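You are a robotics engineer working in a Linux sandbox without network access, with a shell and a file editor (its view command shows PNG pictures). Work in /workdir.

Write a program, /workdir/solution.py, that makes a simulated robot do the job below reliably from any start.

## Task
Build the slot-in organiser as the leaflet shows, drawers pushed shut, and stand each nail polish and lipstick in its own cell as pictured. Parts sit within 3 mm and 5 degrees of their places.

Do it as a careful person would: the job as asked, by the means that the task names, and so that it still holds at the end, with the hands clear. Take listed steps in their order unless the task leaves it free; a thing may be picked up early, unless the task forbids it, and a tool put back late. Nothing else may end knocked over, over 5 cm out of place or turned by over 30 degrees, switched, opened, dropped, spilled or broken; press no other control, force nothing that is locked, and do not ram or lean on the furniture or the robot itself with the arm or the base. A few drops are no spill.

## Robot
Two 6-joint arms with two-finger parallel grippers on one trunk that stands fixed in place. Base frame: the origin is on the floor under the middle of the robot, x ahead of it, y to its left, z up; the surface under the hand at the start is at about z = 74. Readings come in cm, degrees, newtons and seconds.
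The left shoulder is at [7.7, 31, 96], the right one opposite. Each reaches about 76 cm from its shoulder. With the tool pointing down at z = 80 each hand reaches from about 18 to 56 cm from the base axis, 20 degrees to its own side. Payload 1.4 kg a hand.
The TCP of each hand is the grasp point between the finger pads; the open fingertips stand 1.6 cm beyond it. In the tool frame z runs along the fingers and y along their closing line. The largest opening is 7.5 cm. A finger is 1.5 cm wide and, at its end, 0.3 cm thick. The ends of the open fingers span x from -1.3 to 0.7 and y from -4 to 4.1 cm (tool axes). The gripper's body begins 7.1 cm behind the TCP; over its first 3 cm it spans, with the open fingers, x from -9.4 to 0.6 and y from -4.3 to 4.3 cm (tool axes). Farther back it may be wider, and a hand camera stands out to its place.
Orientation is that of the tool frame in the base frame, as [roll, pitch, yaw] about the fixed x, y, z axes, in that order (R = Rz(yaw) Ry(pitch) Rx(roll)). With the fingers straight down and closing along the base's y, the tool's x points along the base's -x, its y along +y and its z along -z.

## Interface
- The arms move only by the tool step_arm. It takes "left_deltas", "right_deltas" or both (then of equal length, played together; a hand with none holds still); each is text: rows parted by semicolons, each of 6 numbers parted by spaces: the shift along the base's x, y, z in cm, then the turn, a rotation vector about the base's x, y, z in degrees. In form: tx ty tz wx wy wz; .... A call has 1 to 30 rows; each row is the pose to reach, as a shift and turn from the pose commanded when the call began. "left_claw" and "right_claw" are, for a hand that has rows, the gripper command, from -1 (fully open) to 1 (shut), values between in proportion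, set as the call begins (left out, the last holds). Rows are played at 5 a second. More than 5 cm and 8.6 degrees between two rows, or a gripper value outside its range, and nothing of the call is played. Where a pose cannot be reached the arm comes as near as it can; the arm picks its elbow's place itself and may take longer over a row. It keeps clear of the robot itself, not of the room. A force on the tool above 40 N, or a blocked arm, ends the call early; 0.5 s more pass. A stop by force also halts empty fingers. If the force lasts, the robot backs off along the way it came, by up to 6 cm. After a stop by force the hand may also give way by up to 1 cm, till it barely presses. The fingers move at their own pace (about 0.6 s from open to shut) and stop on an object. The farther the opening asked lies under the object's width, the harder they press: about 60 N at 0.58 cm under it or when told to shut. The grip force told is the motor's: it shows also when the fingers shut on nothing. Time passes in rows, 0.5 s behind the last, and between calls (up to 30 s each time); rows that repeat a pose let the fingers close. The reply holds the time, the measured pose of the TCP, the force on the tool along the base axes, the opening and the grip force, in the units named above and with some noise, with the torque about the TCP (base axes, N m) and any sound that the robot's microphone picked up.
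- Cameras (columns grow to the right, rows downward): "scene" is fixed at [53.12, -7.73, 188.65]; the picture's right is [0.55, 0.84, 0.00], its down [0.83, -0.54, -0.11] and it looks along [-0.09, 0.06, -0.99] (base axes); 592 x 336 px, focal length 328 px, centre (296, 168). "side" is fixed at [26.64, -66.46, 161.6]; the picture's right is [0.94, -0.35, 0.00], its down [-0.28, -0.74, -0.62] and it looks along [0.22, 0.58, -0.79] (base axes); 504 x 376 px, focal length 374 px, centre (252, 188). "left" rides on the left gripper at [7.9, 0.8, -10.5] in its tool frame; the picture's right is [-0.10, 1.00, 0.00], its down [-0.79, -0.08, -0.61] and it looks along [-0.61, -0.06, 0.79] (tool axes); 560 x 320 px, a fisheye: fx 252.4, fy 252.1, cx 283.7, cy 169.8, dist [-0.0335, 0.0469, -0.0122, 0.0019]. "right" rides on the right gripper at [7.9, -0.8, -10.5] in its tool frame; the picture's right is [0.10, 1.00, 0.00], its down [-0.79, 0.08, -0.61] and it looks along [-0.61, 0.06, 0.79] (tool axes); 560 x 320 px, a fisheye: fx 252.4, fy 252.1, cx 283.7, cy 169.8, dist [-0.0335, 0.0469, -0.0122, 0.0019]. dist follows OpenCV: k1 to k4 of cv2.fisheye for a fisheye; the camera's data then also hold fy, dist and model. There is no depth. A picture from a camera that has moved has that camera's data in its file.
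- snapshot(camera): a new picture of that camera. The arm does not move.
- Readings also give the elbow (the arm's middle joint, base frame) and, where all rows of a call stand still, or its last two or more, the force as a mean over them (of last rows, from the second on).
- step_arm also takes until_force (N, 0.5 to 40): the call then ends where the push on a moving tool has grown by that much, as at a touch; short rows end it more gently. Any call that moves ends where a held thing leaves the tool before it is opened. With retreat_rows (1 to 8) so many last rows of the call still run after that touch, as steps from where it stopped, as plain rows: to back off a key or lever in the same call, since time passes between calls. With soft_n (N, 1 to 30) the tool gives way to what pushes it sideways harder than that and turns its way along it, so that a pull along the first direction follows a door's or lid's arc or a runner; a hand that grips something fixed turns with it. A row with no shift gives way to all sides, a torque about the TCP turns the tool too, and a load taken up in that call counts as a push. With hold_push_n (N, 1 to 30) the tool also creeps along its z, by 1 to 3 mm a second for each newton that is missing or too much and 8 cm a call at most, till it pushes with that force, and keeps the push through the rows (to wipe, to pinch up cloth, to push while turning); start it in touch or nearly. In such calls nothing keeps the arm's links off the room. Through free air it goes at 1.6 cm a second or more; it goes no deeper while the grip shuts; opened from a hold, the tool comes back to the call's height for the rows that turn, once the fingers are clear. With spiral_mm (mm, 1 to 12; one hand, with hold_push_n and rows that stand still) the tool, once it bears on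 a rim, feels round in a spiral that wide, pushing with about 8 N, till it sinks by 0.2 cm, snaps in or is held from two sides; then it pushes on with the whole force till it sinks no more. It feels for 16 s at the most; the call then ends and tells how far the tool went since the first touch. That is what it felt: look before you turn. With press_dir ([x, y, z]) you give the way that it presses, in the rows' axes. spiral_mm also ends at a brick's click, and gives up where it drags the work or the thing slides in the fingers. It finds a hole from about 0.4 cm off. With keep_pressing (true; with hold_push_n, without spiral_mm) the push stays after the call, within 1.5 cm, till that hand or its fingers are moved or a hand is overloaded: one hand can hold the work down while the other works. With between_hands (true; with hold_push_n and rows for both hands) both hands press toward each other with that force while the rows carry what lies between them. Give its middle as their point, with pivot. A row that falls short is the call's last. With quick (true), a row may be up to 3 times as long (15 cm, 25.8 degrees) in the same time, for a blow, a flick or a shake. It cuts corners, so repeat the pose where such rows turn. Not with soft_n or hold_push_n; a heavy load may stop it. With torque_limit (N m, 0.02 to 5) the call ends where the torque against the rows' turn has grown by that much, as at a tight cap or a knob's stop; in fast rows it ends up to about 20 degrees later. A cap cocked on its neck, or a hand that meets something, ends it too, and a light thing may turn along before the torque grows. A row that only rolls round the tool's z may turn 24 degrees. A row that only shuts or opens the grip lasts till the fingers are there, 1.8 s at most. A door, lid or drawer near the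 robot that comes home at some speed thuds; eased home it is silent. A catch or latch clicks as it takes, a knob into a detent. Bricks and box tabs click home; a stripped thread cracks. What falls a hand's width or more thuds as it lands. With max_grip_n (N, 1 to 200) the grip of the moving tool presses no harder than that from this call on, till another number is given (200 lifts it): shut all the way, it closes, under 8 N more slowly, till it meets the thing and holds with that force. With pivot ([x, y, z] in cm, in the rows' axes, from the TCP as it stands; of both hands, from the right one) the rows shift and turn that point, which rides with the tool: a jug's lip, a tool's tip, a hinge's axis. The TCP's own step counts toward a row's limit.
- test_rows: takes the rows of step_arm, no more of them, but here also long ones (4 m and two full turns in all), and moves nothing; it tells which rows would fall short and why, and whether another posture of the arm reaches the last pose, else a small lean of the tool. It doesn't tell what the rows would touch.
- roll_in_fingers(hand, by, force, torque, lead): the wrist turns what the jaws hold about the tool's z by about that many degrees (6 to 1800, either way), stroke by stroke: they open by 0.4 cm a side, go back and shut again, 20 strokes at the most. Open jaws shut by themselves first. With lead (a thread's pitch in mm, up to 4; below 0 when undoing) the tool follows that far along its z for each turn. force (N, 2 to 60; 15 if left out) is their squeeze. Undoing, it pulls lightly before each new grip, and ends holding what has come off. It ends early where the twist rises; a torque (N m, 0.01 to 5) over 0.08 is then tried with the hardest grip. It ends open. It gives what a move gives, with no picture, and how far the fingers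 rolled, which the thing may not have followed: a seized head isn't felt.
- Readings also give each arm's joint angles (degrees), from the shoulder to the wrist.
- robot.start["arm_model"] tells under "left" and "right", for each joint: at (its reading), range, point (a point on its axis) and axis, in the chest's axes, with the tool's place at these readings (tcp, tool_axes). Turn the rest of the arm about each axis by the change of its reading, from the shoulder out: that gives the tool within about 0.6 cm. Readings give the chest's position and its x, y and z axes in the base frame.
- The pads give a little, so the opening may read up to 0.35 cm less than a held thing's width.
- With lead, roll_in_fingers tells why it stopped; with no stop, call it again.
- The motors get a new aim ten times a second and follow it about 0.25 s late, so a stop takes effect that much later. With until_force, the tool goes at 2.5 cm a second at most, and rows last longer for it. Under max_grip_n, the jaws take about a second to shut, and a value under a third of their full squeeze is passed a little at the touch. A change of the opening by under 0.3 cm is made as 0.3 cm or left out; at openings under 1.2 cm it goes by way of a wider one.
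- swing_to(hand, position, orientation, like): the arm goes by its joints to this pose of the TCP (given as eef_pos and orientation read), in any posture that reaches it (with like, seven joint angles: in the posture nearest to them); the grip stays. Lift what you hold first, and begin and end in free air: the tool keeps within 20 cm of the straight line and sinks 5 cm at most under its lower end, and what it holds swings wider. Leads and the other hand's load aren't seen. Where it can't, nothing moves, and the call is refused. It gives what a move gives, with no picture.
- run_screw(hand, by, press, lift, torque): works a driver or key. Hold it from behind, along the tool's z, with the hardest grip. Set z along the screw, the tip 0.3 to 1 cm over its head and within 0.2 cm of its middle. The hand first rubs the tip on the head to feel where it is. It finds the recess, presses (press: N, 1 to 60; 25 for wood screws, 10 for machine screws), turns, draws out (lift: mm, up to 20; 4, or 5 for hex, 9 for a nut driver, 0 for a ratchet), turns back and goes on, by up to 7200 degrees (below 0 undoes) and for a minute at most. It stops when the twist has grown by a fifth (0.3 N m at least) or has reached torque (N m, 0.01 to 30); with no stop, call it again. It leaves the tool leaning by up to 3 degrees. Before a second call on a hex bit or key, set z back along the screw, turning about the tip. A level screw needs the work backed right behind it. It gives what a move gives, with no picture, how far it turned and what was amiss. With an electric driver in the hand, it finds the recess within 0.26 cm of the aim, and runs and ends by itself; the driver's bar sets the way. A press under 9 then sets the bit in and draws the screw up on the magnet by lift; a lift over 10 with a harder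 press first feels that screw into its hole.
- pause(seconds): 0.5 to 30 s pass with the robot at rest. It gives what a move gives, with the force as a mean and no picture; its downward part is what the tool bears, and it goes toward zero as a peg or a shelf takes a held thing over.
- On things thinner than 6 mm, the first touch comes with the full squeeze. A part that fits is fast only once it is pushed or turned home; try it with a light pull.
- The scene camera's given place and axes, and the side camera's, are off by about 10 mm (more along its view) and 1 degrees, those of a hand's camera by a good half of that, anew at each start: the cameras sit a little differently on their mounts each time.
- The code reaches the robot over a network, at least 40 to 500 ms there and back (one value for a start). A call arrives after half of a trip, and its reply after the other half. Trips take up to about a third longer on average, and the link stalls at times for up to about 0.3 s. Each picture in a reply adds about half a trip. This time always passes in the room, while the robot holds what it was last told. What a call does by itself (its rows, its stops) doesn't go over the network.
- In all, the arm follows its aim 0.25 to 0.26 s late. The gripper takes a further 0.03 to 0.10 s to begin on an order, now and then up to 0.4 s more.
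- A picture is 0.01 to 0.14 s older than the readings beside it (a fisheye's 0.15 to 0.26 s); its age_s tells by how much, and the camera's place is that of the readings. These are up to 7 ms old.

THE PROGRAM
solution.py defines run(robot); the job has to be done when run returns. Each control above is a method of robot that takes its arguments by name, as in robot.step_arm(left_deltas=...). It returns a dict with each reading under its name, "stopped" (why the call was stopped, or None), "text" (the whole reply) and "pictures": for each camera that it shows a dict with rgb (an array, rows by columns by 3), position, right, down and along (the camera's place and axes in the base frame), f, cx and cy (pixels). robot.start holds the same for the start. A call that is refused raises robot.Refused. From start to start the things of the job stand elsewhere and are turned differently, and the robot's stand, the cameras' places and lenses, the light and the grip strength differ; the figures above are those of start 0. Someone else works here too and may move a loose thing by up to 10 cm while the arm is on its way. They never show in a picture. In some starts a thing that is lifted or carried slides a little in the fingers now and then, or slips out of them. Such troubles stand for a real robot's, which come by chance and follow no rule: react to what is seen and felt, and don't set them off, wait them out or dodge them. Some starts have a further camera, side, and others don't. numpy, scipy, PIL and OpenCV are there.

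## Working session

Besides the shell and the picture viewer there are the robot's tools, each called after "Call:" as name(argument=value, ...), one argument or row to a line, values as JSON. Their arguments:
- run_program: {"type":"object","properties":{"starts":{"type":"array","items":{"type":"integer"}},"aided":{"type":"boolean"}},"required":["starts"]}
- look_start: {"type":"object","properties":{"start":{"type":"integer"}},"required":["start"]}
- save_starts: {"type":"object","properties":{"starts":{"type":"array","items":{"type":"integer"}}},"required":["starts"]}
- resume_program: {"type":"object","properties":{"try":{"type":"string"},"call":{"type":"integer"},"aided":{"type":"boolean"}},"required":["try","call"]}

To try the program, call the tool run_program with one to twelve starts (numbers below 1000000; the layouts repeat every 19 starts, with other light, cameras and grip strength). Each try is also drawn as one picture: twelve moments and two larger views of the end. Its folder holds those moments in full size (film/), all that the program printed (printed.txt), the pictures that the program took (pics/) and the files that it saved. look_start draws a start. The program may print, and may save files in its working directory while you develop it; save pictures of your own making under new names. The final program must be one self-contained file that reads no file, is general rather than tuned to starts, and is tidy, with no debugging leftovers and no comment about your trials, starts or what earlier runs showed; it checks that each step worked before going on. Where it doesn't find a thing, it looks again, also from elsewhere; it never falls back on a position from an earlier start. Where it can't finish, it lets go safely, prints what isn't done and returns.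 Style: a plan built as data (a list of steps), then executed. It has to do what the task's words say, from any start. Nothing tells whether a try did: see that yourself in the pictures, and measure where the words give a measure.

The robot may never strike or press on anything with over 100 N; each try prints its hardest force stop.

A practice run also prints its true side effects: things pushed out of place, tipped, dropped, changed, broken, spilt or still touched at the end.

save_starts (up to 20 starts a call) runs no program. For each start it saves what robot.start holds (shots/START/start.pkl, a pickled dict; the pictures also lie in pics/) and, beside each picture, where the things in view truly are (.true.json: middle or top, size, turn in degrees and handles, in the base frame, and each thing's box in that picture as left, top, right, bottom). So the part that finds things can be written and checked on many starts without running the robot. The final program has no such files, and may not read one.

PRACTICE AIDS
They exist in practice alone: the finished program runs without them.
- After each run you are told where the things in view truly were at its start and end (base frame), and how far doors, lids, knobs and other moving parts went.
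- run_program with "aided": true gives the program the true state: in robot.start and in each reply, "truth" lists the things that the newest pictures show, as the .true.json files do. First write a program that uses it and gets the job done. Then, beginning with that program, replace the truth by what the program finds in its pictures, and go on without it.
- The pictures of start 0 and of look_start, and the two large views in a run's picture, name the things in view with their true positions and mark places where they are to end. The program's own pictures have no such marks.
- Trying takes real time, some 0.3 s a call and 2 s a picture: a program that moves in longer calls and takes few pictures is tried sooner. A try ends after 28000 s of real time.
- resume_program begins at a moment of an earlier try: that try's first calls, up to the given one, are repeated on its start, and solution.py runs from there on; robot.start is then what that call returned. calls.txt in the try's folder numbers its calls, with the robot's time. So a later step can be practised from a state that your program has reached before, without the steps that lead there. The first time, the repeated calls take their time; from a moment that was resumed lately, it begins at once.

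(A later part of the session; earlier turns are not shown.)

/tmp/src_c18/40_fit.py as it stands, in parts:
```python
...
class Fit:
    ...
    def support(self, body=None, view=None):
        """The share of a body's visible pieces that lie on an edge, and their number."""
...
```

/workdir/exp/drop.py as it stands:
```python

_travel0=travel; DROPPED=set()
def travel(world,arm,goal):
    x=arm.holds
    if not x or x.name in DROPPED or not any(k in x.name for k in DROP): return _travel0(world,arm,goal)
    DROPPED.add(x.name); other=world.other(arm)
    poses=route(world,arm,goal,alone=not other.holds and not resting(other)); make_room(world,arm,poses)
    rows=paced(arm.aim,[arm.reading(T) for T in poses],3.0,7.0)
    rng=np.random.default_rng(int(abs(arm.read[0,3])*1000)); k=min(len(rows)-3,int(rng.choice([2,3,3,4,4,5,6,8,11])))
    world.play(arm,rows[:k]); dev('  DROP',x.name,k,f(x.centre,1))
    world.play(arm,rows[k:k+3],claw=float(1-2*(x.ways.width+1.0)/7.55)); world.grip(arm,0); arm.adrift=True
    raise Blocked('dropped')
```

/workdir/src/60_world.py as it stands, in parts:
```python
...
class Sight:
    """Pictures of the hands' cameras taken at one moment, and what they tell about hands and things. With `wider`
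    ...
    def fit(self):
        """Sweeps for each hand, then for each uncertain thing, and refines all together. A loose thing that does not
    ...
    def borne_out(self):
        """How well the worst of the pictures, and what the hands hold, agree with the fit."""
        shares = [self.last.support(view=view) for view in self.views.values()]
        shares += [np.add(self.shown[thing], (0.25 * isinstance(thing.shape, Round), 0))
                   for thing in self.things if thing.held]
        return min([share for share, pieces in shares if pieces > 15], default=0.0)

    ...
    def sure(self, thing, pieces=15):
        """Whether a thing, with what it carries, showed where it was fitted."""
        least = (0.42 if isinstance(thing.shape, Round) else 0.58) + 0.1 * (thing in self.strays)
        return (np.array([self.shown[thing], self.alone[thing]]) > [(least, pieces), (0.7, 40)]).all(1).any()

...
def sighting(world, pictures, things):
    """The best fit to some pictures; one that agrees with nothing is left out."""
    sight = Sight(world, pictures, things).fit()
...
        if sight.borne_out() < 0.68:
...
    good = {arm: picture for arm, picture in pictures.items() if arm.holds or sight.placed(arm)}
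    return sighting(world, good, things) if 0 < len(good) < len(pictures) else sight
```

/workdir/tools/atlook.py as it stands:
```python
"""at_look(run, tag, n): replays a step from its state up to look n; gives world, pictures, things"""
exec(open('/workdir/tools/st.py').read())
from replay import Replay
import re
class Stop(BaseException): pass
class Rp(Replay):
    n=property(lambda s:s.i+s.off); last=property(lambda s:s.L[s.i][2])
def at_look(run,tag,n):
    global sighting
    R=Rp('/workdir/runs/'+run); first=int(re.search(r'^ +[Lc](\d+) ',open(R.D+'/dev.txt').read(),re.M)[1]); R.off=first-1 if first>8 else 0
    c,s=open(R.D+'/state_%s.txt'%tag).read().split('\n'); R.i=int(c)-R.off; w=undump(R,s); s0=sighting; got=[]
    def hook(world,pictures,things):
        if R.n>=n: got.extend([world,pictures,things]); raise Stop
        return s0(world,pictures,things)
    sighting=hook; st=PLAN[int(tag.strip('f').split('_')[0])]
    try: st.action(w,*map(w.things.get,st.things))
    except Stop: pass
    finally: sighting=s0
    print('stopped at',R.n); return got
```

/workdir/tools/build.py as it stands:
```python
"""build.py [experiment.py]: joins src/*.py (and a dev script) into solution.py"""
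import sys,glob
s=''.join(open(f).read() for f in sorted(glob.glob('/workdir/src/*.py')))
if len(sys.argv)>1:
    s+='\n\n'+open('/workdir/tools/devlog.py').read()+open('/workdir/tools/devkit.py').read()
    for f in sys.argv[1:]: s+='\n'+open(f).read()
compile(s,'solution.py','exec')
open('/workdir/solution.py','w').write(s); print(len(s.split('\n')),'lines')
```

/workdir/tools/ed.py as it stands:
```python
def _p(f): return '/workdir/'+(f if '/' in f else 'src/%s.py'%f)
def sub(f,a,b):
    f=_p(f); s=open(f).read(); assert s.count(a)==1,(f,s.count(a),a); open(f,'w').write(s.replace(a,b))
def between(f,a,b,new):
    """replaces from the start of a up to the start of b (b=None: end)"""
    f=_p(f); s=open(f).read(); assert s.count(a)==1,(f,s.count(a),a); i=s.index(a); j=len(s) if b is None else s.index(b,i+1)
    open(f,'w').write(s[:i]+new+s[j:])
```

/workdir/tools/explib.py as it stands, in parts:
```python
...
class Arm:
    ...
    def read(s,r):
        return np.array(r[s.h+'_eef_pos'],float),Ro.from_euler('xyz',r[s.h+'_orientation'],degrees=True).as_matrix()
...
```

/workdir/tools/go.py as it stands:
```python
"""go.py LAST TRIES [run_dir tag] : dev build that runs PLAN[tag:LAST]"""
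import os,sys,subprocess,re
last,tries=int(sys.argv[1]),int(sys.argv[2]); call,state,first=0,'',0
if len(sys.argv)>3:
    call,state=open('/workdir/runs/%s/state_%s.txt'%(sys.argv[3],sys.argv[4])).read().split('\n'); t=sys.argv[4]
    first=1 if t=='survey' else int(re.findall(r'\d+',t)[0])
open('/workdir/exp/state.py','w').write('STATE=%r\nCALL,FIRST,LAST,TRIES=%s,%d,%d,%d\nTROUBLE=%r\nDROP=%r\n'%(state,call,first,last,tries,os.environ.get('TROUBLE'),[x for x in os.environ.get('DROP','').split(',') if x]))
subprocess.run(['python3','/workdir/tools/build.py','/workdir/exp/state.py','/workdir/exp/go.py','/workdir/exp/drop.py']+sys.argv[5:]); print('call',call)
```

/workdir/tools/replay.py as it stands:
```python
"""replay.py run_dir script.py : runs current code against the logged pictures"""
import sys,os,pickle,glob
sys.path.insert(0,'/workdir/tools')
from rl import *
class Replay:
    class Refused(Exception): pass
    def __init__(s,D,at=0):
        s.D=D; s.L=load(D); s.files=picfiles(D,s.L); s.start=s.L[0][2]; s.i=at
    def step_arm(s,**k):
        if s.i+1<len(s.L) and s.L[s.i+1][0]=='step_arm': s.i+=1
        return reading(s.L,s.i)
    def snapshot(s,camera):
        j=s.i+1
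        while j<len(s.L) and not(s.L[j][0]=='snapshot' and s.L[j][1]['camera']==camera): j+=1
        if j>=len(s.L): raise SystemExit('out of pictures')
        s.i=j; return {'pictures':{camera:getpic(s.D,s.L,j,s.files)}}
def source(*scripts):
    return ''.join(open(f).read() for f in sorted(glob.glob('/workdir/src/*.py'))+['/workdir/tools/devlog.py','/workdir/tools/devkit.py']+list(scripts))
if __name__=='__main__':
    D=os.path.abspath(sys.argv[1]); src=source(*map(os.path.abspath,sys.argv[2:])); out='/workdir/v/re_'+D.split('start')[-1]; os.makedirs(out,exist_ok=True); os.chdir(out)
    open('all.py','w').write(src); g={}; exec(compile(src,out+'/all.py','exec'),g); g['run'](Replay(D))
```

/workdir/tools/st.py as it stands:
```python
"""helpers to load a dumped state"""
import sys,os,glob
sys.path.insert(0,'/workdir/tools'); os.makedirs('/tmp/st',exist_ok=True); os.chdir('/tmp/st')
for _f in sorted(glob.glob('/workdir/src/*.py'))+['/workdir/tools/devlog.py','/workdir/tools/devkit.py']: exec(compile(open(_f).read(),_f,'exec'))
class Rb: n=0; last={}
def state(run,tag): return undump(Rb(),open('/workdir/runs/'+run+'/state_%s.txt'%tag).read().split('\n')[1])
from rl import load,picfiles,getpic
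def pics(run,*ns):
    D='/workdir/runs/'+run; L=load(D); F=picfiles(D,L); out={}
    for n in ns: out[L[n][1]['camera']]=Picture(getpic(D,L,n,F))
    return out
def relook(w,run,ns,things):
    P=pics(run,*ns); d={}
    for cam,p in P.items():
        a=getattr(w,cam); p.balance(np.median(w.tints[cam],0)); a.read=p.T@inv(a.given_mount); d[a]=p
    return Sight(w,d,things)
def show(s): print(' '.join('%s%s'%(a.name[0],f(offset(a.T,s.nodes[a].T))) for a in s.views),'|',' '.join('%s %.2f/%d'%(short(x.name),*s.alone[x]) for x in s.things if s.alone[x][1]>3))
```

```bash
cd /workdir; cat src/85_steps.py src/88_recover.py src/90_plan.py
```

```text
# ----------------------------------------------------------------------------------------------
# The steps of the job
# ----------------------------------------------------------------------------------------------

# Room for the organiser, and in front of it for the drawers to go in.
WORK_ROOM = np.array([(x, y, 2, 3.0) for x in np.linspace(-10, 10, 7) for y in np.linspace(-15, 5, 7)])


KNOB = shift(0, -5.2, 2.0)

# How far the lower corners of a part may be seen from their places, along x and y and upward, and a bottle from its own.
LEEWAY = {**{shape: (0.35, 0.4, 0.3) for shape in (BACK, SIDE, DECK, LONG, SHORT)}, DRAWER: (0.6, 1, 0.6)}
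OFF_CENTRE = 0.23


def carrying(world, racks, sites, course_of, margin):
    """The cost of carrying the remaining parts to their places, for each place of the rack and of the organiser."""
    costs = np.zeros((len(racks), len(sites)))
    for name in ["deck", *RAILS, *DRAWERS]:
        thing, by_arm = world[name], []
        if thing.rides_on(world["base"]):
            continue
        starts = racks @ thing.at if thing.on is world["rack"] else thing.T[None]
        for arm in world.arms:
            take = taking(arm, thing.ways, starts, margin).min((1, 3)) + thing.ways.costs
            give = giving(arm, thing.ways, sites @ place_on_base(name), course_of(thing.shape), margin).min(1)
            by_arm.append(((np.minimum(take, 10) if name in DRAWERS or thing.upset else take)[:, None] + give).min(-1))
        costs += np.minimum(*by_arm) / 2
    return costs


def free_sites(world, racks):
    """Places for the organiser beside the trays, with their costs; a base that carries parts stays where it is."""
    base = world["base"]
    if any(thing.on is base for thing in world.known()):
        return base.T[None], np.zeros(1)
    sites = np.array([base.T] + [flat(x, y, TABLE, yaw) for x in np.arange(33, 52, 1.5) for y in range(-28, 13, 2)
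                                 for yaw in range(-135, -44, 15)])
    rim = np.array([(x, y, 0.5, 0.1) for x in np.linspace(-10.7, 10.7, 7) for y in np.linspace(-5.8, 5.8, 4)])
    points = np.array([moved(T, rim) for T in sites])
    blocks = [(T, RACK.hull) for T in racks[[1, -1]]] + [(other.T, other.shape.hull) for other in world.trays() + world.fixtures]
    gap = np.min([gaps_to_boxes(points.reshape(-1, 4), T, hull[None]).reshape(len(sites), -1).min(1) for T, hull in blocks], 0)
    free = (gap > 1.5) & (world.on_table(points).min(1) > 1.5) & (sites[:, 0, 1] > 0.6)
    return sites[free], 4 / gap[free] + [0.7 * len(in_the_way(world, moved(T, WORK_ROOM))) for T in sites[free]]


def choose_site(world):
    """Decides where the organiser is to stand and how far the rack is to be drawn near, so that every part can be
    carried straight to its place."""
    rack = world["rack"]
    racks = np.array([rack.T] + [world.rack_home @ shift(y=-pull) for pull in np.arange(0, 18, 1.5)])
    racks = racks[world.on_table(racks[:, :3, 3]) > 6]
    pulls = np.array([apart(rack.T, T)[0] for T in racks])
    sites, costs = free_sites(world, racks)
    costs = costs + np.where(pulls > 0.1, 2 + 0.2 * pulls, 0)[:, None]
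    for margin in (AMPLE, (AMPLE + SPARE) / 2, SPARE):
        best = np.argsort((costs + carrying(world, racks, sites, stations, margin)).min(0))[:40]
        total = costs[:, best] + carrying(world, racks, sites[best], courses, margin)
        if np.isfinite(total).any():
            near, site = np.unravel_index(np.argmin(total), total.shape)
            world.site, world.rack_near = sites[best[site]], racks[near]
            swept = [moved(T, rack.balls) for T in racks[:max(near, 1) + 1]]
            world.kept_free = np.vstack([moved(world.site, WORK_ROOM)] + swept)
            return
    raise Failed("there is no place for the organiser that the hands can reach")


def slide(world, thing, goal, pull, within, vias=(None,)):
    """Drags a thing over the table till it is within so many cm and degrees of a goal."""
    fixed = [thing] + world.small() + [other for other in world.known() if other.on is thing]
    fixed += world.fixtures * (thing.shape is RACK)
    for _ in range(5):
        if (np.array(apart(thing.T, goal)) < within).all():
            return
        paths = [glide_path(thing.T, goal, via, long_way) for via in vias for long_way in (False, True)[:len(vias)]]
        rooms = [world.room(shift(z=0.2) @ path, thing.balls + (0, 0, 0.5, 0), fixed) for path in paths]
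        rough = [(drags(world, thing, path, False)[0] + 0.1 * len(path) + 0.7 * len(in_the_way(
            world, np.vstack([moved(T, thing.balls) for T in path]))), k)
                 for k, (path, room) in enumerate(zip(paths, rooms)) if room.min() > min(0.6, room[0] - 0.2, room[-1] - 0.2)]
        plans = (drags(world, thing, paths[k], True) for _, k in sorted(rough)[:6])
        plan = next((plan for cost, plan in plans if np.isfinite(cost)), None)
        if not plan:
            raise Failed(f"the {thing.name} cannot be dragged to its place")
        drag(world, thing, *plan[0], pull)
    raise Failed(f"the {thing.name} does not follow the hand")


def set_base(world, base):
    """Drags the base to the site, and clears the room round it."""
    x, y = world.site[:2, 3]
    vias = [None, base.T[:2, 3]] + [(x + dx, y + dy) for dx in (0, 3, 7) for dy in (-5, 0, 5)]
    slide(world, base, world.site, 2.0, (1.3, 5), vias)
    world.site = base.T
    clear(world, moved(base.T, WORK_ROOM))


def draw_near(world, rack):
    slide(world, rack, world.rack_near, 5.5, (1.3, 6))


def put_back(world, rack):
    far = apart(rack.T, world.rack_home)[0]
    if far > 3:
        slide(world, rack, blend(world.rack_home, rack.T, 1.5 / far), 5.5, (1.5, 10))


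def take(world, thing):
    """Takes a thing, if it can in a grasp that also serves at its place, or else moves what hinders that."""
    carry = functools.partial(choose, world, thing, seat_of(world, thing), courses(thing.shape))
    hold = carry() or thing not in world.small() and carry(margin=BARELY)
    if hold:
        return pick(world, thing, hold)
    if awkward(world, thing):
        return take_up(world, thing)
    hold = carry(but=world.small())
    if hold:
        there = moved(seat_of(world, thing) @ hold.give @ hold.ways.held[hold.index], hand_balls(hold.ways.opening))
        clear(world, np.vstack([hand_at(thing.T, hold), there]), but=[thing])
    elif thing in world.small():
        park(world, thing)
    else:
        choose_site(world)
        set_base(world, world["base"])
        draw_near(world, world["rack"])


def stroke_choices(world, thing):
    """The lists of strokes, with the turn of a held part, that the arm can play; those with the most room first."""
    ways, seat, choices = thing.ways, seat_of(world, thing), []
    for strokes, turned in itertools.product(variants(thing.shape), ways.turns if ways is GRASPS[thing.shape] else ()):
        poses = np.array([seat @ stroke.at @ turned @ inv(thing.at) for stroke in strokes])
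        cost = crowding(world, 3 * strain(thing.on, poses, margin=BARELY), poses, ways.width + 1.2, [thing]).max()
        lever = np.linalg.norm(apply(turned, thing.pivot[:3, 3])[:2] - np.array(strokes[2].spot)[:2])
        choices.append((cost + 0.05 * lever, strokes, turned))
    choices = sorted((choice for choice in choices if np.isfinite(choice[0])), key=lambda choice: choice[0])
    return [choice[1:] for choice in choices if np.allclose(choice[2], choices[0][2])]


def fetch(world, thing):
    """Gets a thing into a grasp that serves at its place. Gives the strokes and the turn to try there."""
    for _ in range(9):
        choices = thing.held and stroke_choices(world, thing)
        if choices:
            thing.attempts += 1
            return choices[(thing.attempts - 1) % len(choices)]
        if not thing.held:
            take(world, thing)
        elif thing.name in RAILS or thing.ways is not GRASPS[thing.shape]:
            hand_over(world, thing)
        else:
            park(world, thing)
    raise Failed(f"the {thing.name} cannot be carried to its place")


def work_in(world, arm, seat, turned, stroke):
    """Plays one stroke."""
    thing, shake, push = arm.holds, np.array(stroke.shake, float), np.array(stroke.push, float)
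    to_tool = turned @ inv(thing.at)
    start = inv(seat) @ arm.true(arm.aim) @ inv(to_tool)
    rows = np.arange(1, stroke.rows + 1)
    lead = stroke.rows if not shake.any() else max(4, stroke.rows // 2)
    swings = shake * np.sin(2 * math.pi * rows[:, None] / (11, 9, 5, 5, 6, 12)) * ramp(stroke.rows - rows, 0, 2)[:, None]
    poses = [blend(start, stroke.at, min(1, row / lead)) @ about(stroke.spot, swing[3:]) @ pose(swing[:3])
             for row, swing in zip(rows, swings)]
    nudges = min(0.8, 0.5 * np.linalg.norm(push)) * unit(np.diff(swings[:, :3], axis=0, prepend=0).round(3))
    world.play(arm, [arm.reading(seat @ T @ to_tool) for T in poses], seat[:3, :3] @ push,
               apply(inv(to_tool), stroke.spot), rest=1, nudges=nudges @ seat[:3, :3].T)
    spot = apply(inv(seat) @ thing.T @ inv(turned), stroke.spot)
    lag, leeway = apply(stroke.at, stroke.spot) - spot, 1.0 + np.linalg.norm(arm.sent[:3, 3] - arm.aim[:3, 3] - arm.trim)
    if spot[2] > stroke.under or np.linalg.norm(lag) > leeway or (lag * np.sign(push)).max() > 0.9:
        raise Failed(f"the {thing.name} did not slip in")


def broadside(world, thing):
    """The direction from which a flat part shows best in its place."""
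    return seat_of(world, thing)[:3, 1] if thing.name in RAILS else None


def watch(world, arm, thing, spare):
    """Brings the other hand's camera to bear on the held part and its place, if there is room for it."""
    other, across = world.other(arm), broadside(world, thing)
    points = np.vstack([top_points(thing), apply(seat_of(world, thing), corners(thing.shape.hull)[1::2] + 0.1 * UP)])
    try:
        return [arm, look_from(world, [other], points, far=24, height=40, across=across, spare=spare)]
    except NoWay:
        return [arm]


def misfit(thing, T):
    """How far a part is from a pose, in units of its leeway. A bottle gets more of it with each attempt."""
    if isinstance(thing.shape, Round):
        x, y, z = offset(T, thing.T)[:3]
        return max(math.hypot(x, y) / (OFF_CENTRE + 0.07 * max(0, thing.attempts - 2)), z / 0.6)
    feet = corners(thing.shape.hull)[::2]
    miss = apply(inv(T) @ thing.T, feet) - feet
    return (np.c_[np.abs(miss[:, :2]), miss[:, 2]] / LEEWAY[thing.shape]).max()


def confirm(world, eyes, thing):
    """Makes sure that a part which was let go sits in its place; looks again from elsewhere before it tells
    otherwise."""
    base, parent, at, trouble = world["base"], thing.on, thing.unchecked, Lost(thing)
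    for height in [None] * bool(eyes) + [55, 35]:
        if height:
            eyes = [look_from(world, world.arms, top_points(thing), height=height, across=broadside(world, thing))]
        base.spread = np.maximum(base.spread, STANDING)
        thing.spread = STANDING if isinstance(thing.shape, Round) else LET_GO
        if world.look(eyes, company(world, thing, parent)).adopt().sure(thing, 10):
            trouble = Failed(f"the {thing.name} does not sit in its place") if misfit(thing, parent.T @ at) > 1 else None
            if not trouble:
                break
    thing.unchecked = None
    if trouble:
        raise trouble
    thing.put(parent, thing.at if isinstance(thing.shape, Round) else at, SEATED)


def line_up(world, eyes, thing, at):
    """Brings a held part to a pose over its place, by sight."""
    for _ in range(3):
        world.glide(thing.on, [seat_of(world, thing) @ at @ inv(thing.at)], 0.6, 2)
        behold(world, eyes, thing, world[PLACES[thing.name][0]])
        miss = offset(seat_of(world, thing) @ at, thing.T)
        if np.linalg.norm(miss[:3] * (1, 1, 0.6)) < 0.25 and np.linalg.norm(miss[3:]) < 1.5:
            break


def centre_bottle(world, eyes, thing, turned, strokes):
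    """Looks at a held bottle that stands on the floor of its cell, and sets it down anew till it is in the middle."""
    arm, bias = thing.on, np.zeros(3)
    for count in range(5):
        for stroke in strokes if count else ():
            work_in(world, arm, seat_of(world, thing) @ pose(bias), turned, stroke)
        world.relax(arm)
        felt = offset(seat_of(world, thing), thing.T)[:3]
        thing.at, thing.spread = inv(arm.T) @ shift(z=-felt[2]) @ thing.T, ON_FLOOR
        if not world.look(eyes, company(world, thing, world["deck"])).adopt().sure(world["deck"]):
            raise Lost(world["deck"])
        if np.linalg.norm(offset(seat_of(world, thing), thing.T)[:2]) < 0.11 + 0.025 * count:
            return
        bias -= 0.7 * felt * (1, 1, 0)


def resting_at(thing, parent, at):
    """The pose on another part at which a part will rest that is let go near a pose on it."""
    now = inv(parent.T) @ thing.T
    return levelled(now, at, np.zeros(3)) if isinstance(thing.shape, Round) else now


def fit_in(world, thing):
    """Fetches a part, works it into its place and lets go of it there."""
    parent, base = world[PLACES[thing.name][0]], world["base"]
    if thing.unchecked is not None:
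        return confirm(world, [], thing)
    if thing.at is None:
        locate(world, thing)
    strokes, turned = fetch(world, thing)
    arm = thing.on
    first, last = (seat_of(world, thing) @ strokes[k].at @ turned @ inv(thing.at) for k in (0, -1))
    make_room(world, arm, [first, last])
    approach(world, arm, shift(z=0.4 + way_out(thing)[2]) @ first)
    eyes, at = watch(world, arm, thing, [first, last, drawn_back(last)]), PLACES[thing.name][1] @ strokes[-1].at @ turned
    base.spread = np.maximum(base.spread, STANDING)
    behold(world, eyes, thing, parent)
    line_up(world, eyes, thing, strokes[0].at @ turned)
    try:
        for stroke in strokes[1:]:
            work_in(world, arm, seat_of(world, thing), turned, stroke)
        base.spread = np.maximum(base.spread, STANDING)
        if isinstance(thing.shape, Round):
            centre_bottle(world, eyes, thing, turned, strokes[1:])
        elif not world.look(eyes, company(world, thing, parent)).adopt().sure(parent):
            raise Lost(parent)
        if misfit(thing, parent.T @ at) > 1:
            raise Failed(f"the {thing.name} did not go home")
    except Failed:
        if not slipped(arm):
            thing.spread = IN_HAND
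            world.relax(arm)
            withdraw(world, arm)
        raise
    left_at = resting_at(thing, parent, at)
    if arm.push.any():
        world.relax(arm, kept=0.25)
    thing.unchecked = at
    let_go(world, arm, parent, left_at, LET_GO)
    confirm(world, eyes, thing)


def stand_back(world):
    for arm in world.arms:
        rest(world, arm)


def push_shut(world, drawer):
    """Pushes a drawer home by its knob, with the tips of the shut fingers."""
    base, ways = world["base"], []
    for arm, yaw, lean, slant in itertools.product(world.arms, (0, 180), range(-30, 31, 10), (22, 28, 34)):
        tips = grasp(KNOB, yaw, lean, -slant if yaw else slant)
        poses = np.array([drawer.T @ shift(y=-1.5) @ tips, seat_of(world, drawer) @ tips])
        cost = crowding(world, strain(arm, poses, 3), poses, 0.0, [drawer]).max()
        ways.append((cost + (lean / 18) ** 2 + 0.03 * apart(arm.T, poses[0])[0] + 0.01 * apart(arm.T, poses[0])[1], arm, tips))
    cost, arm, tips = min(ways, key=lambda way: way[0])
    if not np.isfinite(cost):
        raise Failed(f"the knob of the {drawer.name} is out of reach")
    make_room(world, arm, [drawer.T @ shift(y=-2.5) @ tips, seat_of(world, drawer) @ tips])
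    approach(world, arm, drawer.T @ shift(0, -2.5, 4) @ tips)
    base.spread, drawer.spread = np.maximum(base.spread, STANDING), RUNNING
    behold(world, [arm], base)
    world.grip(arm, 0)
    for push in (0.5, 1.2, 2.0):
        world.glide(arm, [drawer.T @ shift(y=-1.2) @ tips])
        world.look([arm], company(world, base, drawer)).adopt()
        seat = seat_of(world, drawer)
        world.move(arm, [seat @ shift(y=0.15) @ tips], 0.3, rest=4, push=push * seat[:3, 1], spot=TIP * UP)
        drawer.at, base.spread = PLACES[drawer.name][1], np.maximum(base.spread, STANDING)
        try:
            behold(world, [arm], base)
        finally:
            gap = max(0.0, -offset(seat_of(world, drawer), arm.T @ inv(tips))[1])
            world.move(arm, [seat @ shift(0, -2.5 - gap, 1) @ tips], 0.6)
        drawer.put(base, PLACES[drawer.name][1] @ shift(y=-gap), SEATED)
        if gap < 0.15:
            return rest(world, arm)
    raise Failed(f"the {drawer.name} does not shut")


# ----------------------------------------------------------------------------------------------
# Getting over troubles
# ----------------------------------------------------------------------------------------------


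def let_fall(world, arm):
    """Notes where a part that has slipped out of a hand may have landed. Tells whether that is its place."""
    thing, arm.holds = arm.holds, None
    parent, at = PLACES[thing.name]
    turned = min(thing.ways.turns, key=lambda T: apart(seat_of(world, thing) @ T, thing.T)[1])
    miss = offset(seat_of(world, thing) @ turned, thing.T)
    if np.linalg.norm(miss[:2]) < 1 and miss[2] < 4.5 and np.linalg.norm(miss[3:]) < 10:
        thing.unchecked = at @ turned
        thing.put(world[parent], thing.unchecked, LET_GO)
        return True
    thing.upset = True
    thing.put(None, flat(*thing.centre[:2], world.floor(thing.centre), yaw_of(thing.T)), FALLEN)
    return False


def seek(world, thing, loose):
    """Finds a thing anew that is not where it was taken to be; one that may be loose, when lost again, in any pose."""
    thing.losses += 1
    if loose and thing.losses > 1 and not thing.held and thing.at is not None:
        thing.upset, thing.unchecked = True, None
        thing.put(None, thing.T, FALLEN)
    if thing.on is world["rack"]:
        thing.put(thing.on, shift(*RAILS[thing.name][1:], TRAY_FLOOR), LEANING)
    while isinstance(thing.on, Thing):
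        thing = thing.on
    if thing.held:
        thing.spread = 1.5 * IN_HAND
    else:
        thing.upset |= isinstance(thing.shape, Round)
        locate(world, thing)


def regroup(world, step, trouble, count):
    """Frees the hands after a step has failed so many times, and brings what is known of the room up to date."""
    for arm in filter(slipped, world.arms):
        thing = arm.holds
        if not let_fall(world, arm):
            world.lost.append(thing)
    if isinstance(trouble, Lost) and trouble.thing not in world.lost:
        world.lost.append(trouble.thing)
    for arm in sorted(world.arms, key=lambda each: -world.gaps(each.laden(each.T)).min()):
        crowded = between_arms(world, arm, [arm.T])[0] < ARMS_APART
        if arm.adrift:
            if not arm.holds:
                world.grip(arm, min(OPEN, arm.opening + 1.2))
            if not crowded:
                world.back_off(arm)
        if not isinstance(trouble, Lost) and not resting(arm):
            world.look([arm], [arm.holds] * bool(arm.holds) + world.near(arm.T[:3, 3])).adopt()
        if not arm.holds and (crowded or count > 2):
            rest(world, arm)
    for arm in world.arms:
        if arm.adrift:
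            world.back_off(arm)
        if arm.holds and arm.holds.name not in step.things:
            park(world, arm.holds)
    while world.lost:
        thing = world.lost[-1]
        try:
            seek(world, thing, step.action is fit_in and thing.name in step.things)
        except Missing:
            if thing.name in step.things or not isinstance(thing.shape, Round):
                raise
            thing.at = None
        world.lost.pop()


def give_up(world):
    """Sets down what the hands hold, puts the rack back and takes the hands clear, as far as each can be done."""
    chores = [(park, arm.holds) for arm in world.arms if arm.holds]
    chores += [(put_back, world["rack"])] * (world.site is not None) + [(rest, arm) for arm in world.arms]
    for chore, subject in chores:
        try:
            chore(world, subject)
        except Exception as trouble:
            print(f"Also not done: {trouble}.")


# ----------------------------------------------------------------------------------------------
# The plan
# ----------------------------------------------------------------------------------------------

# A step is vital if the later ones build on it.
Step = collections.namedtuple("Step", "words action things vital", defaults=[(), True])
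PLAN = [Step("find the parts", survey),
        Step("choose where to build", choose_site),
        Step("set the base there", set_base, ["base"]),
        Step("draw the rack near", draw_near, ["rack"]),
        *[Step(f"slot in the {name}", fit_in, [name]) for name in ("back panel", "left side", "right side", "deck")],
        *[Step(words.format(name), action, [name]) for name in DRAWERS
          for words, action in (("slide in the {}", fit_in), ("push the {} shut", push_shut))],
        *[Step(f"slot in the {place} divider", fit_in, [place + " divider"]) for place in ("long", "left", "right", "middle")],
        Step("put the rack back", put_back, ["rack"], vital=False),
        *[Step(f"stand the {name} in its cell", fit_in, [name], vital=False) for name in POLISHES + LIPSTICKS],
        Step("take the hands clear", stand_back)]
ATTEMPTS = 9


def carry_out(world, step, trouble):
    """Does one step; after a trouble it takes stock and tries again. Gives the last trouble if it does not work out."""
    count = 0
    while count < ATTEMPTS:
        try:
            if trouble:
                regroup(world, step, trouble, count)
            step.action(world, *map(world.things.get, step.things))
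            return None
        except Exception as error:
            trouble = error
            count += 4 if isinstance(error, Missing) else 1
    return trouble


def run(robot):
    world, trouble, undone = World(robot), None, []
    for index, step in enumerate(PLAN):
        trouble = carry_out(world, step, trouble)
        if trouble:
            print(f"Could not {step.words}: {trouble}.")
            undone += PLAN[index:] if step.vital else [step]
            if step.vital:
                give_up(world)
                break
    print("Not done: " + "; ".join(step.words for step in undone) + "." if undone else "The organiser is built and filled.")
```

```bash
cd /workdir; cat > /tmp/e1.py <<'EOF'
exec(open('/workdir/tools/ed.py').read())
sub('60_world','''    sight = Sight(world, pictures, things).fit()
    if sight.borne_out() < 0.68:
        wide = Sight(world, pictures, things, 2.5).fit()
        sight = wide if wide.last.support()[0] > sight.last.support()[0] + 0.04 else sight
''','''    sight = Sight(world, pictures, things).fit()
    for wider, search in ((1.0, Sight.settle), (2.5, Sight.fit)):
        if sight.borne_out() < 0.68:
            other = search(Sight(world, pictures, things, wider))
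            sight = other if other.last.support()[0] > sight.last.support()[0] + 0.04 else sight
''')
EOF
grep -n "wide = Sight" src/60_world.py && python3 /tmp/e1.py; tail -12 src/60_world.py; ls runs | tail -20; ls runs/045*
```

```text
393:        wide = Sight(world, pictures, things, 2.5).fit()
        return self


def sighting(world, pictures, things):
    """The best fit to some pictures; one that agrees with nothing is left out."""
    sight = Sight(world, pictures, things).fit()
    for wider, search in ((1.0, Sight.settle), (2.5, Sight.fit)):
        if sight.borne_out() < 0.68:
            other = search(Sight(world, pictures, things, wider))
            sight = other if other.last.support()[0] > sight.last.support()[0] + 0.04 else sight
    good = {arm: picture for arm, picture in pictures.items() if arm.holds or sight.placed(arm)}
    return sighting(world, good, things) if 0 < len(good) < len(pictures) else sight
043_start70
043_start71
043_start72
043_start73
043_start74
043_start75
043_start76
044_start77
044_start78
044_start79
044_start80
044_start81
044_start82
044_start83
044_start84
044_start85
044_start86
044_start87
044_start88
045_start81
L0061.jpg
L0064.jpg
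L0071.jpg
L0074.jpg
L0076.jpg
L0085.jpg
L0088.jpg
L0096.jpg
L0101.jpg
L0104.jpg
L0107.jpg
L0114.jpg
L0117.jpg
L0128.jpg
L0133.jpg
L0136.jpg
L0139.jpg
L0146.jpg
L0149.jpg
L0160.jpg
L0165.jpg
L0167.jpg
L0170.jpg
L0179.jpg
L0182.jpg
L0185.jpg
L0193.jpg
L0198.jpg
L0200.jpg
L0203.jpg
L0211.jpg
L0214.jpg
L0224.jpg
L0229.jpg
L0232.jpg
L0235.jpg
L0237.jpg
L0241.jpg
L0244.jpg
L0249.jpg
L0255.jpg
L0258.jpg
L0261.jpg
L0268.jpg
L0271.jpg
L0281.jpg
L0286.jpg
L0288.jpg
L0291.jpg
L0293.jpg
L0297.jpg
L0300.jpg
L0308.jpg
L0311.jpg
L0318.jpg
L0323.jpg
L0326.jpg
L0329.jpg
L0336.jpg
L0339.jpg
L0348.jpg
L0353.jpg
L0355.jpg
L0358.jpg
L0366.jpg
L0369.jpg
L0378.jpg
L0383.jpg
L0385.jpg
L0388.jpg
L0395.jpg
L0398.jpg
L0407.jpg
L0412.jpg
L0415.jpg
L0418.jpg
L0425.jpg
L0427.jpg
L0430.jpg
L0439.jpg
L0442.jpg
L0448.jpg
L0454.jpg
L0458.jpg
L0460.jpg
L0463.jpg
L0470.jpg
L0473.jpg
L0479.jpg
L0485.jpg
L0489.jpg
L0491.jpg
L0494.jpg
L0501.jpg
L0501w.jpg
L0503.jpg
L0508.jpg
L0508w.jpg
L0510.jpg
L0515.jpg
L0518.jpg
L0524.jpg
L0530.jpg
L0536.jpg
L0540.jpg
L0542.jpg
L0545.jpg
L0552.jpg
L0555.jpg
L0561.jpg
L0567.jpg
L0573.jpg
L0577.jpg
L0580.jpg
L0583.jpg
L0591.jpg
L0594.jpg
L0600.jpg
L0604.jpg
L0607.jpg
L0610.jpg
L0617.jpg
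L0620.jpg
L0626.jpg
L0626w.jpg
L0630.jpg
L0630w.jpg
L0635.jpg
L0638.jpg
L0644.jpg
L0650.jpg
L0650w.jpg
L0656.jpg
L0662.jpg
L0662w.jpg
L0666.jpg
L0669.jpg
L0669w.jpg
L0671.jpg
L0678.jpg
L0680.jpg
L0683.jpg
L0691.jpg
L0695.jpg
L0698.jpg
L0700.jpg
L0702.jpg
L0712.jpg
L0715.jpg
L0715w.jpg
L0718.jpg
L0718w.jpg
L0721.jpg
L0721w.jpg
L0727.jpg
L0727w.jpg
L0733.jpg
L0733w.jpg
L0739.jpg
L0739w.jpg
L0745.jpg
L0745w.jpg
L0751.jpg
L0751w.jpg
L0755.jpg
L0755w.jpg
L0759.jpg
L0761.jpg
L0762.jpg
L0766.jpg
L0769.jpg
L0776.jpg
L0779.jpg
L0782.jpg
L0785.jpg
L0791.jpg
L0797.jpg
L0803.jpg
L0809.jpg
L0815.jpg
L0815w.jpg
L0818.jpg
L0818w.jpg
L0819.jpg
L0824.jpg
L0827.jpg
L0833.jpg
L0839.jpg
L0845.jpg
L0849.jpg
L0851.jpg
L0854.jpg
L0861.jpg
L0864.jpg
L0867.jpg
L0873.jpg
L0879.jpg
L0885.jpg
L0889.jpg
calls.txt
dev.txt
errs.txt
film
film.png
log.pkl
pics
printed.txt
solution.py
state_10.txt
state_11.txt
state_12.txt
state_13.txt
state_14.txt
state_15.txt
state_16.txt
state_17.txt
state_18.txt
state_19.txt
state_20.txt
state_21.txt
state_22.txt
state_23.txt
state_24.txt
state_25.txt
state_26.txt
state_4.txt
state_5.txt
state_6.txt
state_7.txt
state_8.txt
state_9.txt
state_f19_0.txt
state_f19_1.txt
state_f22_0.txt
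state_f23_0.txt
state_f23_1.txt
```

```bash
cd /workdir; cat > /tmp/t1.py <<'EOF'
exec(open('/workdir/tools/atlook.py').read())
for tag,n in (('19',501),('22',626)):
    w,P,th=at_look('045_start81',tag,n)
    s=sighting(w,P,th); print(tag,n,s.borne_out(),{t.name:np.round(s.shown[t],2) for t in s.things}, s.sure(w['deck']))
EOF
timeout 400 python3 /tmp/t1.py 2>&1 | tail; cat exp/go.py | head -80
```

```text
stopped at 501
19 501 0.8413774036203459 {'blue polish': array([ 0.82, 96.31]), 'deck': array([  0.89, 398.43]), 'long divider': array([ 0.94, 67.72]), 'middle divider': array([ 0.95, 44.18]), 'yellow polish': array([ 0.88, 36.  ]), 'first drawer': array([0., 0.]), 'second drawer': array([0., 0.]), 'back panel': array([0., 0.]), 'base': array([  0.89, 402.93])} True
stopped at 626
22 626 0.7327447832955482 {'pink lipstick': array([ 0.52, 54.13]), 'deck': array([  0.91, 689.92]), 'middle divider': array([ 0.89, 29.31]), 'long divider': array([  0.93, 114.69]), 'blue polish': array([ 0.87, 84.22]), 'yellow polish': array([ 0.94, 68.98]), 'first drawer': array([0., 0.]), 'second drawer': array([0., 0.]), 'base': array([  0.89, 717.42])} True

_regroup0=regroup
def regroup(w,step,trouble,count=1):
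    import traceback
    if not isinstance(trouble,Failed): print('BUG',''.join(traceback.format_exception(type(trouble),trouble,trouble.__traceback__))[-500:])
    str(trouble)=='dropped' or print('F',NOW[0],'c%d'%w.robot.n,str(trouble)[:60]); dev('FAILED',trouble); mark(w,'f%d_%d'%(NOW[0],NOW[2])); NOW[2]+=1
    dev('##',NOW[0],NOW[1].action.__name__,*NOW[1].things,NOW[2])
    return _regroup0(w,step,trouble,count)
NOW=[0,None,0]
def run(robot):
    global ATTEMPTS
    robot=Logged(robot); ATTEMPTS=TRIES; e=None
    if STATE: robot.n=CALL; w=undump(robot,STATE)
    else: w=World(robot)
    if TROUBLE: e=Lost(w[TROUBLE]) if TROUBLE in w.things else Failed(TROUBLE)
    for k,s in list(enumerate(PLAN))[FIRST:LAST]:
        NOW[:]=k,s,0; dev('##',k,s.action.__name__,*s.things,0)
        e=carry_out(w,s,e)
        if e:
            print('GAVE UP',k,e); dev('FAILED',e); mark(w,'end')
            if s.vital: return
        else: mark(w,str(k+1))
    print('done to',LAST)
```

```bash
cd /workdir; python3 tools/go.py 99 9; df -h /workdir | tail -1; du -sh runs
```

```text
3460 lines
call 0
/dev/vda        252G  5.7G   76G   7% /
3.9G	runs
```

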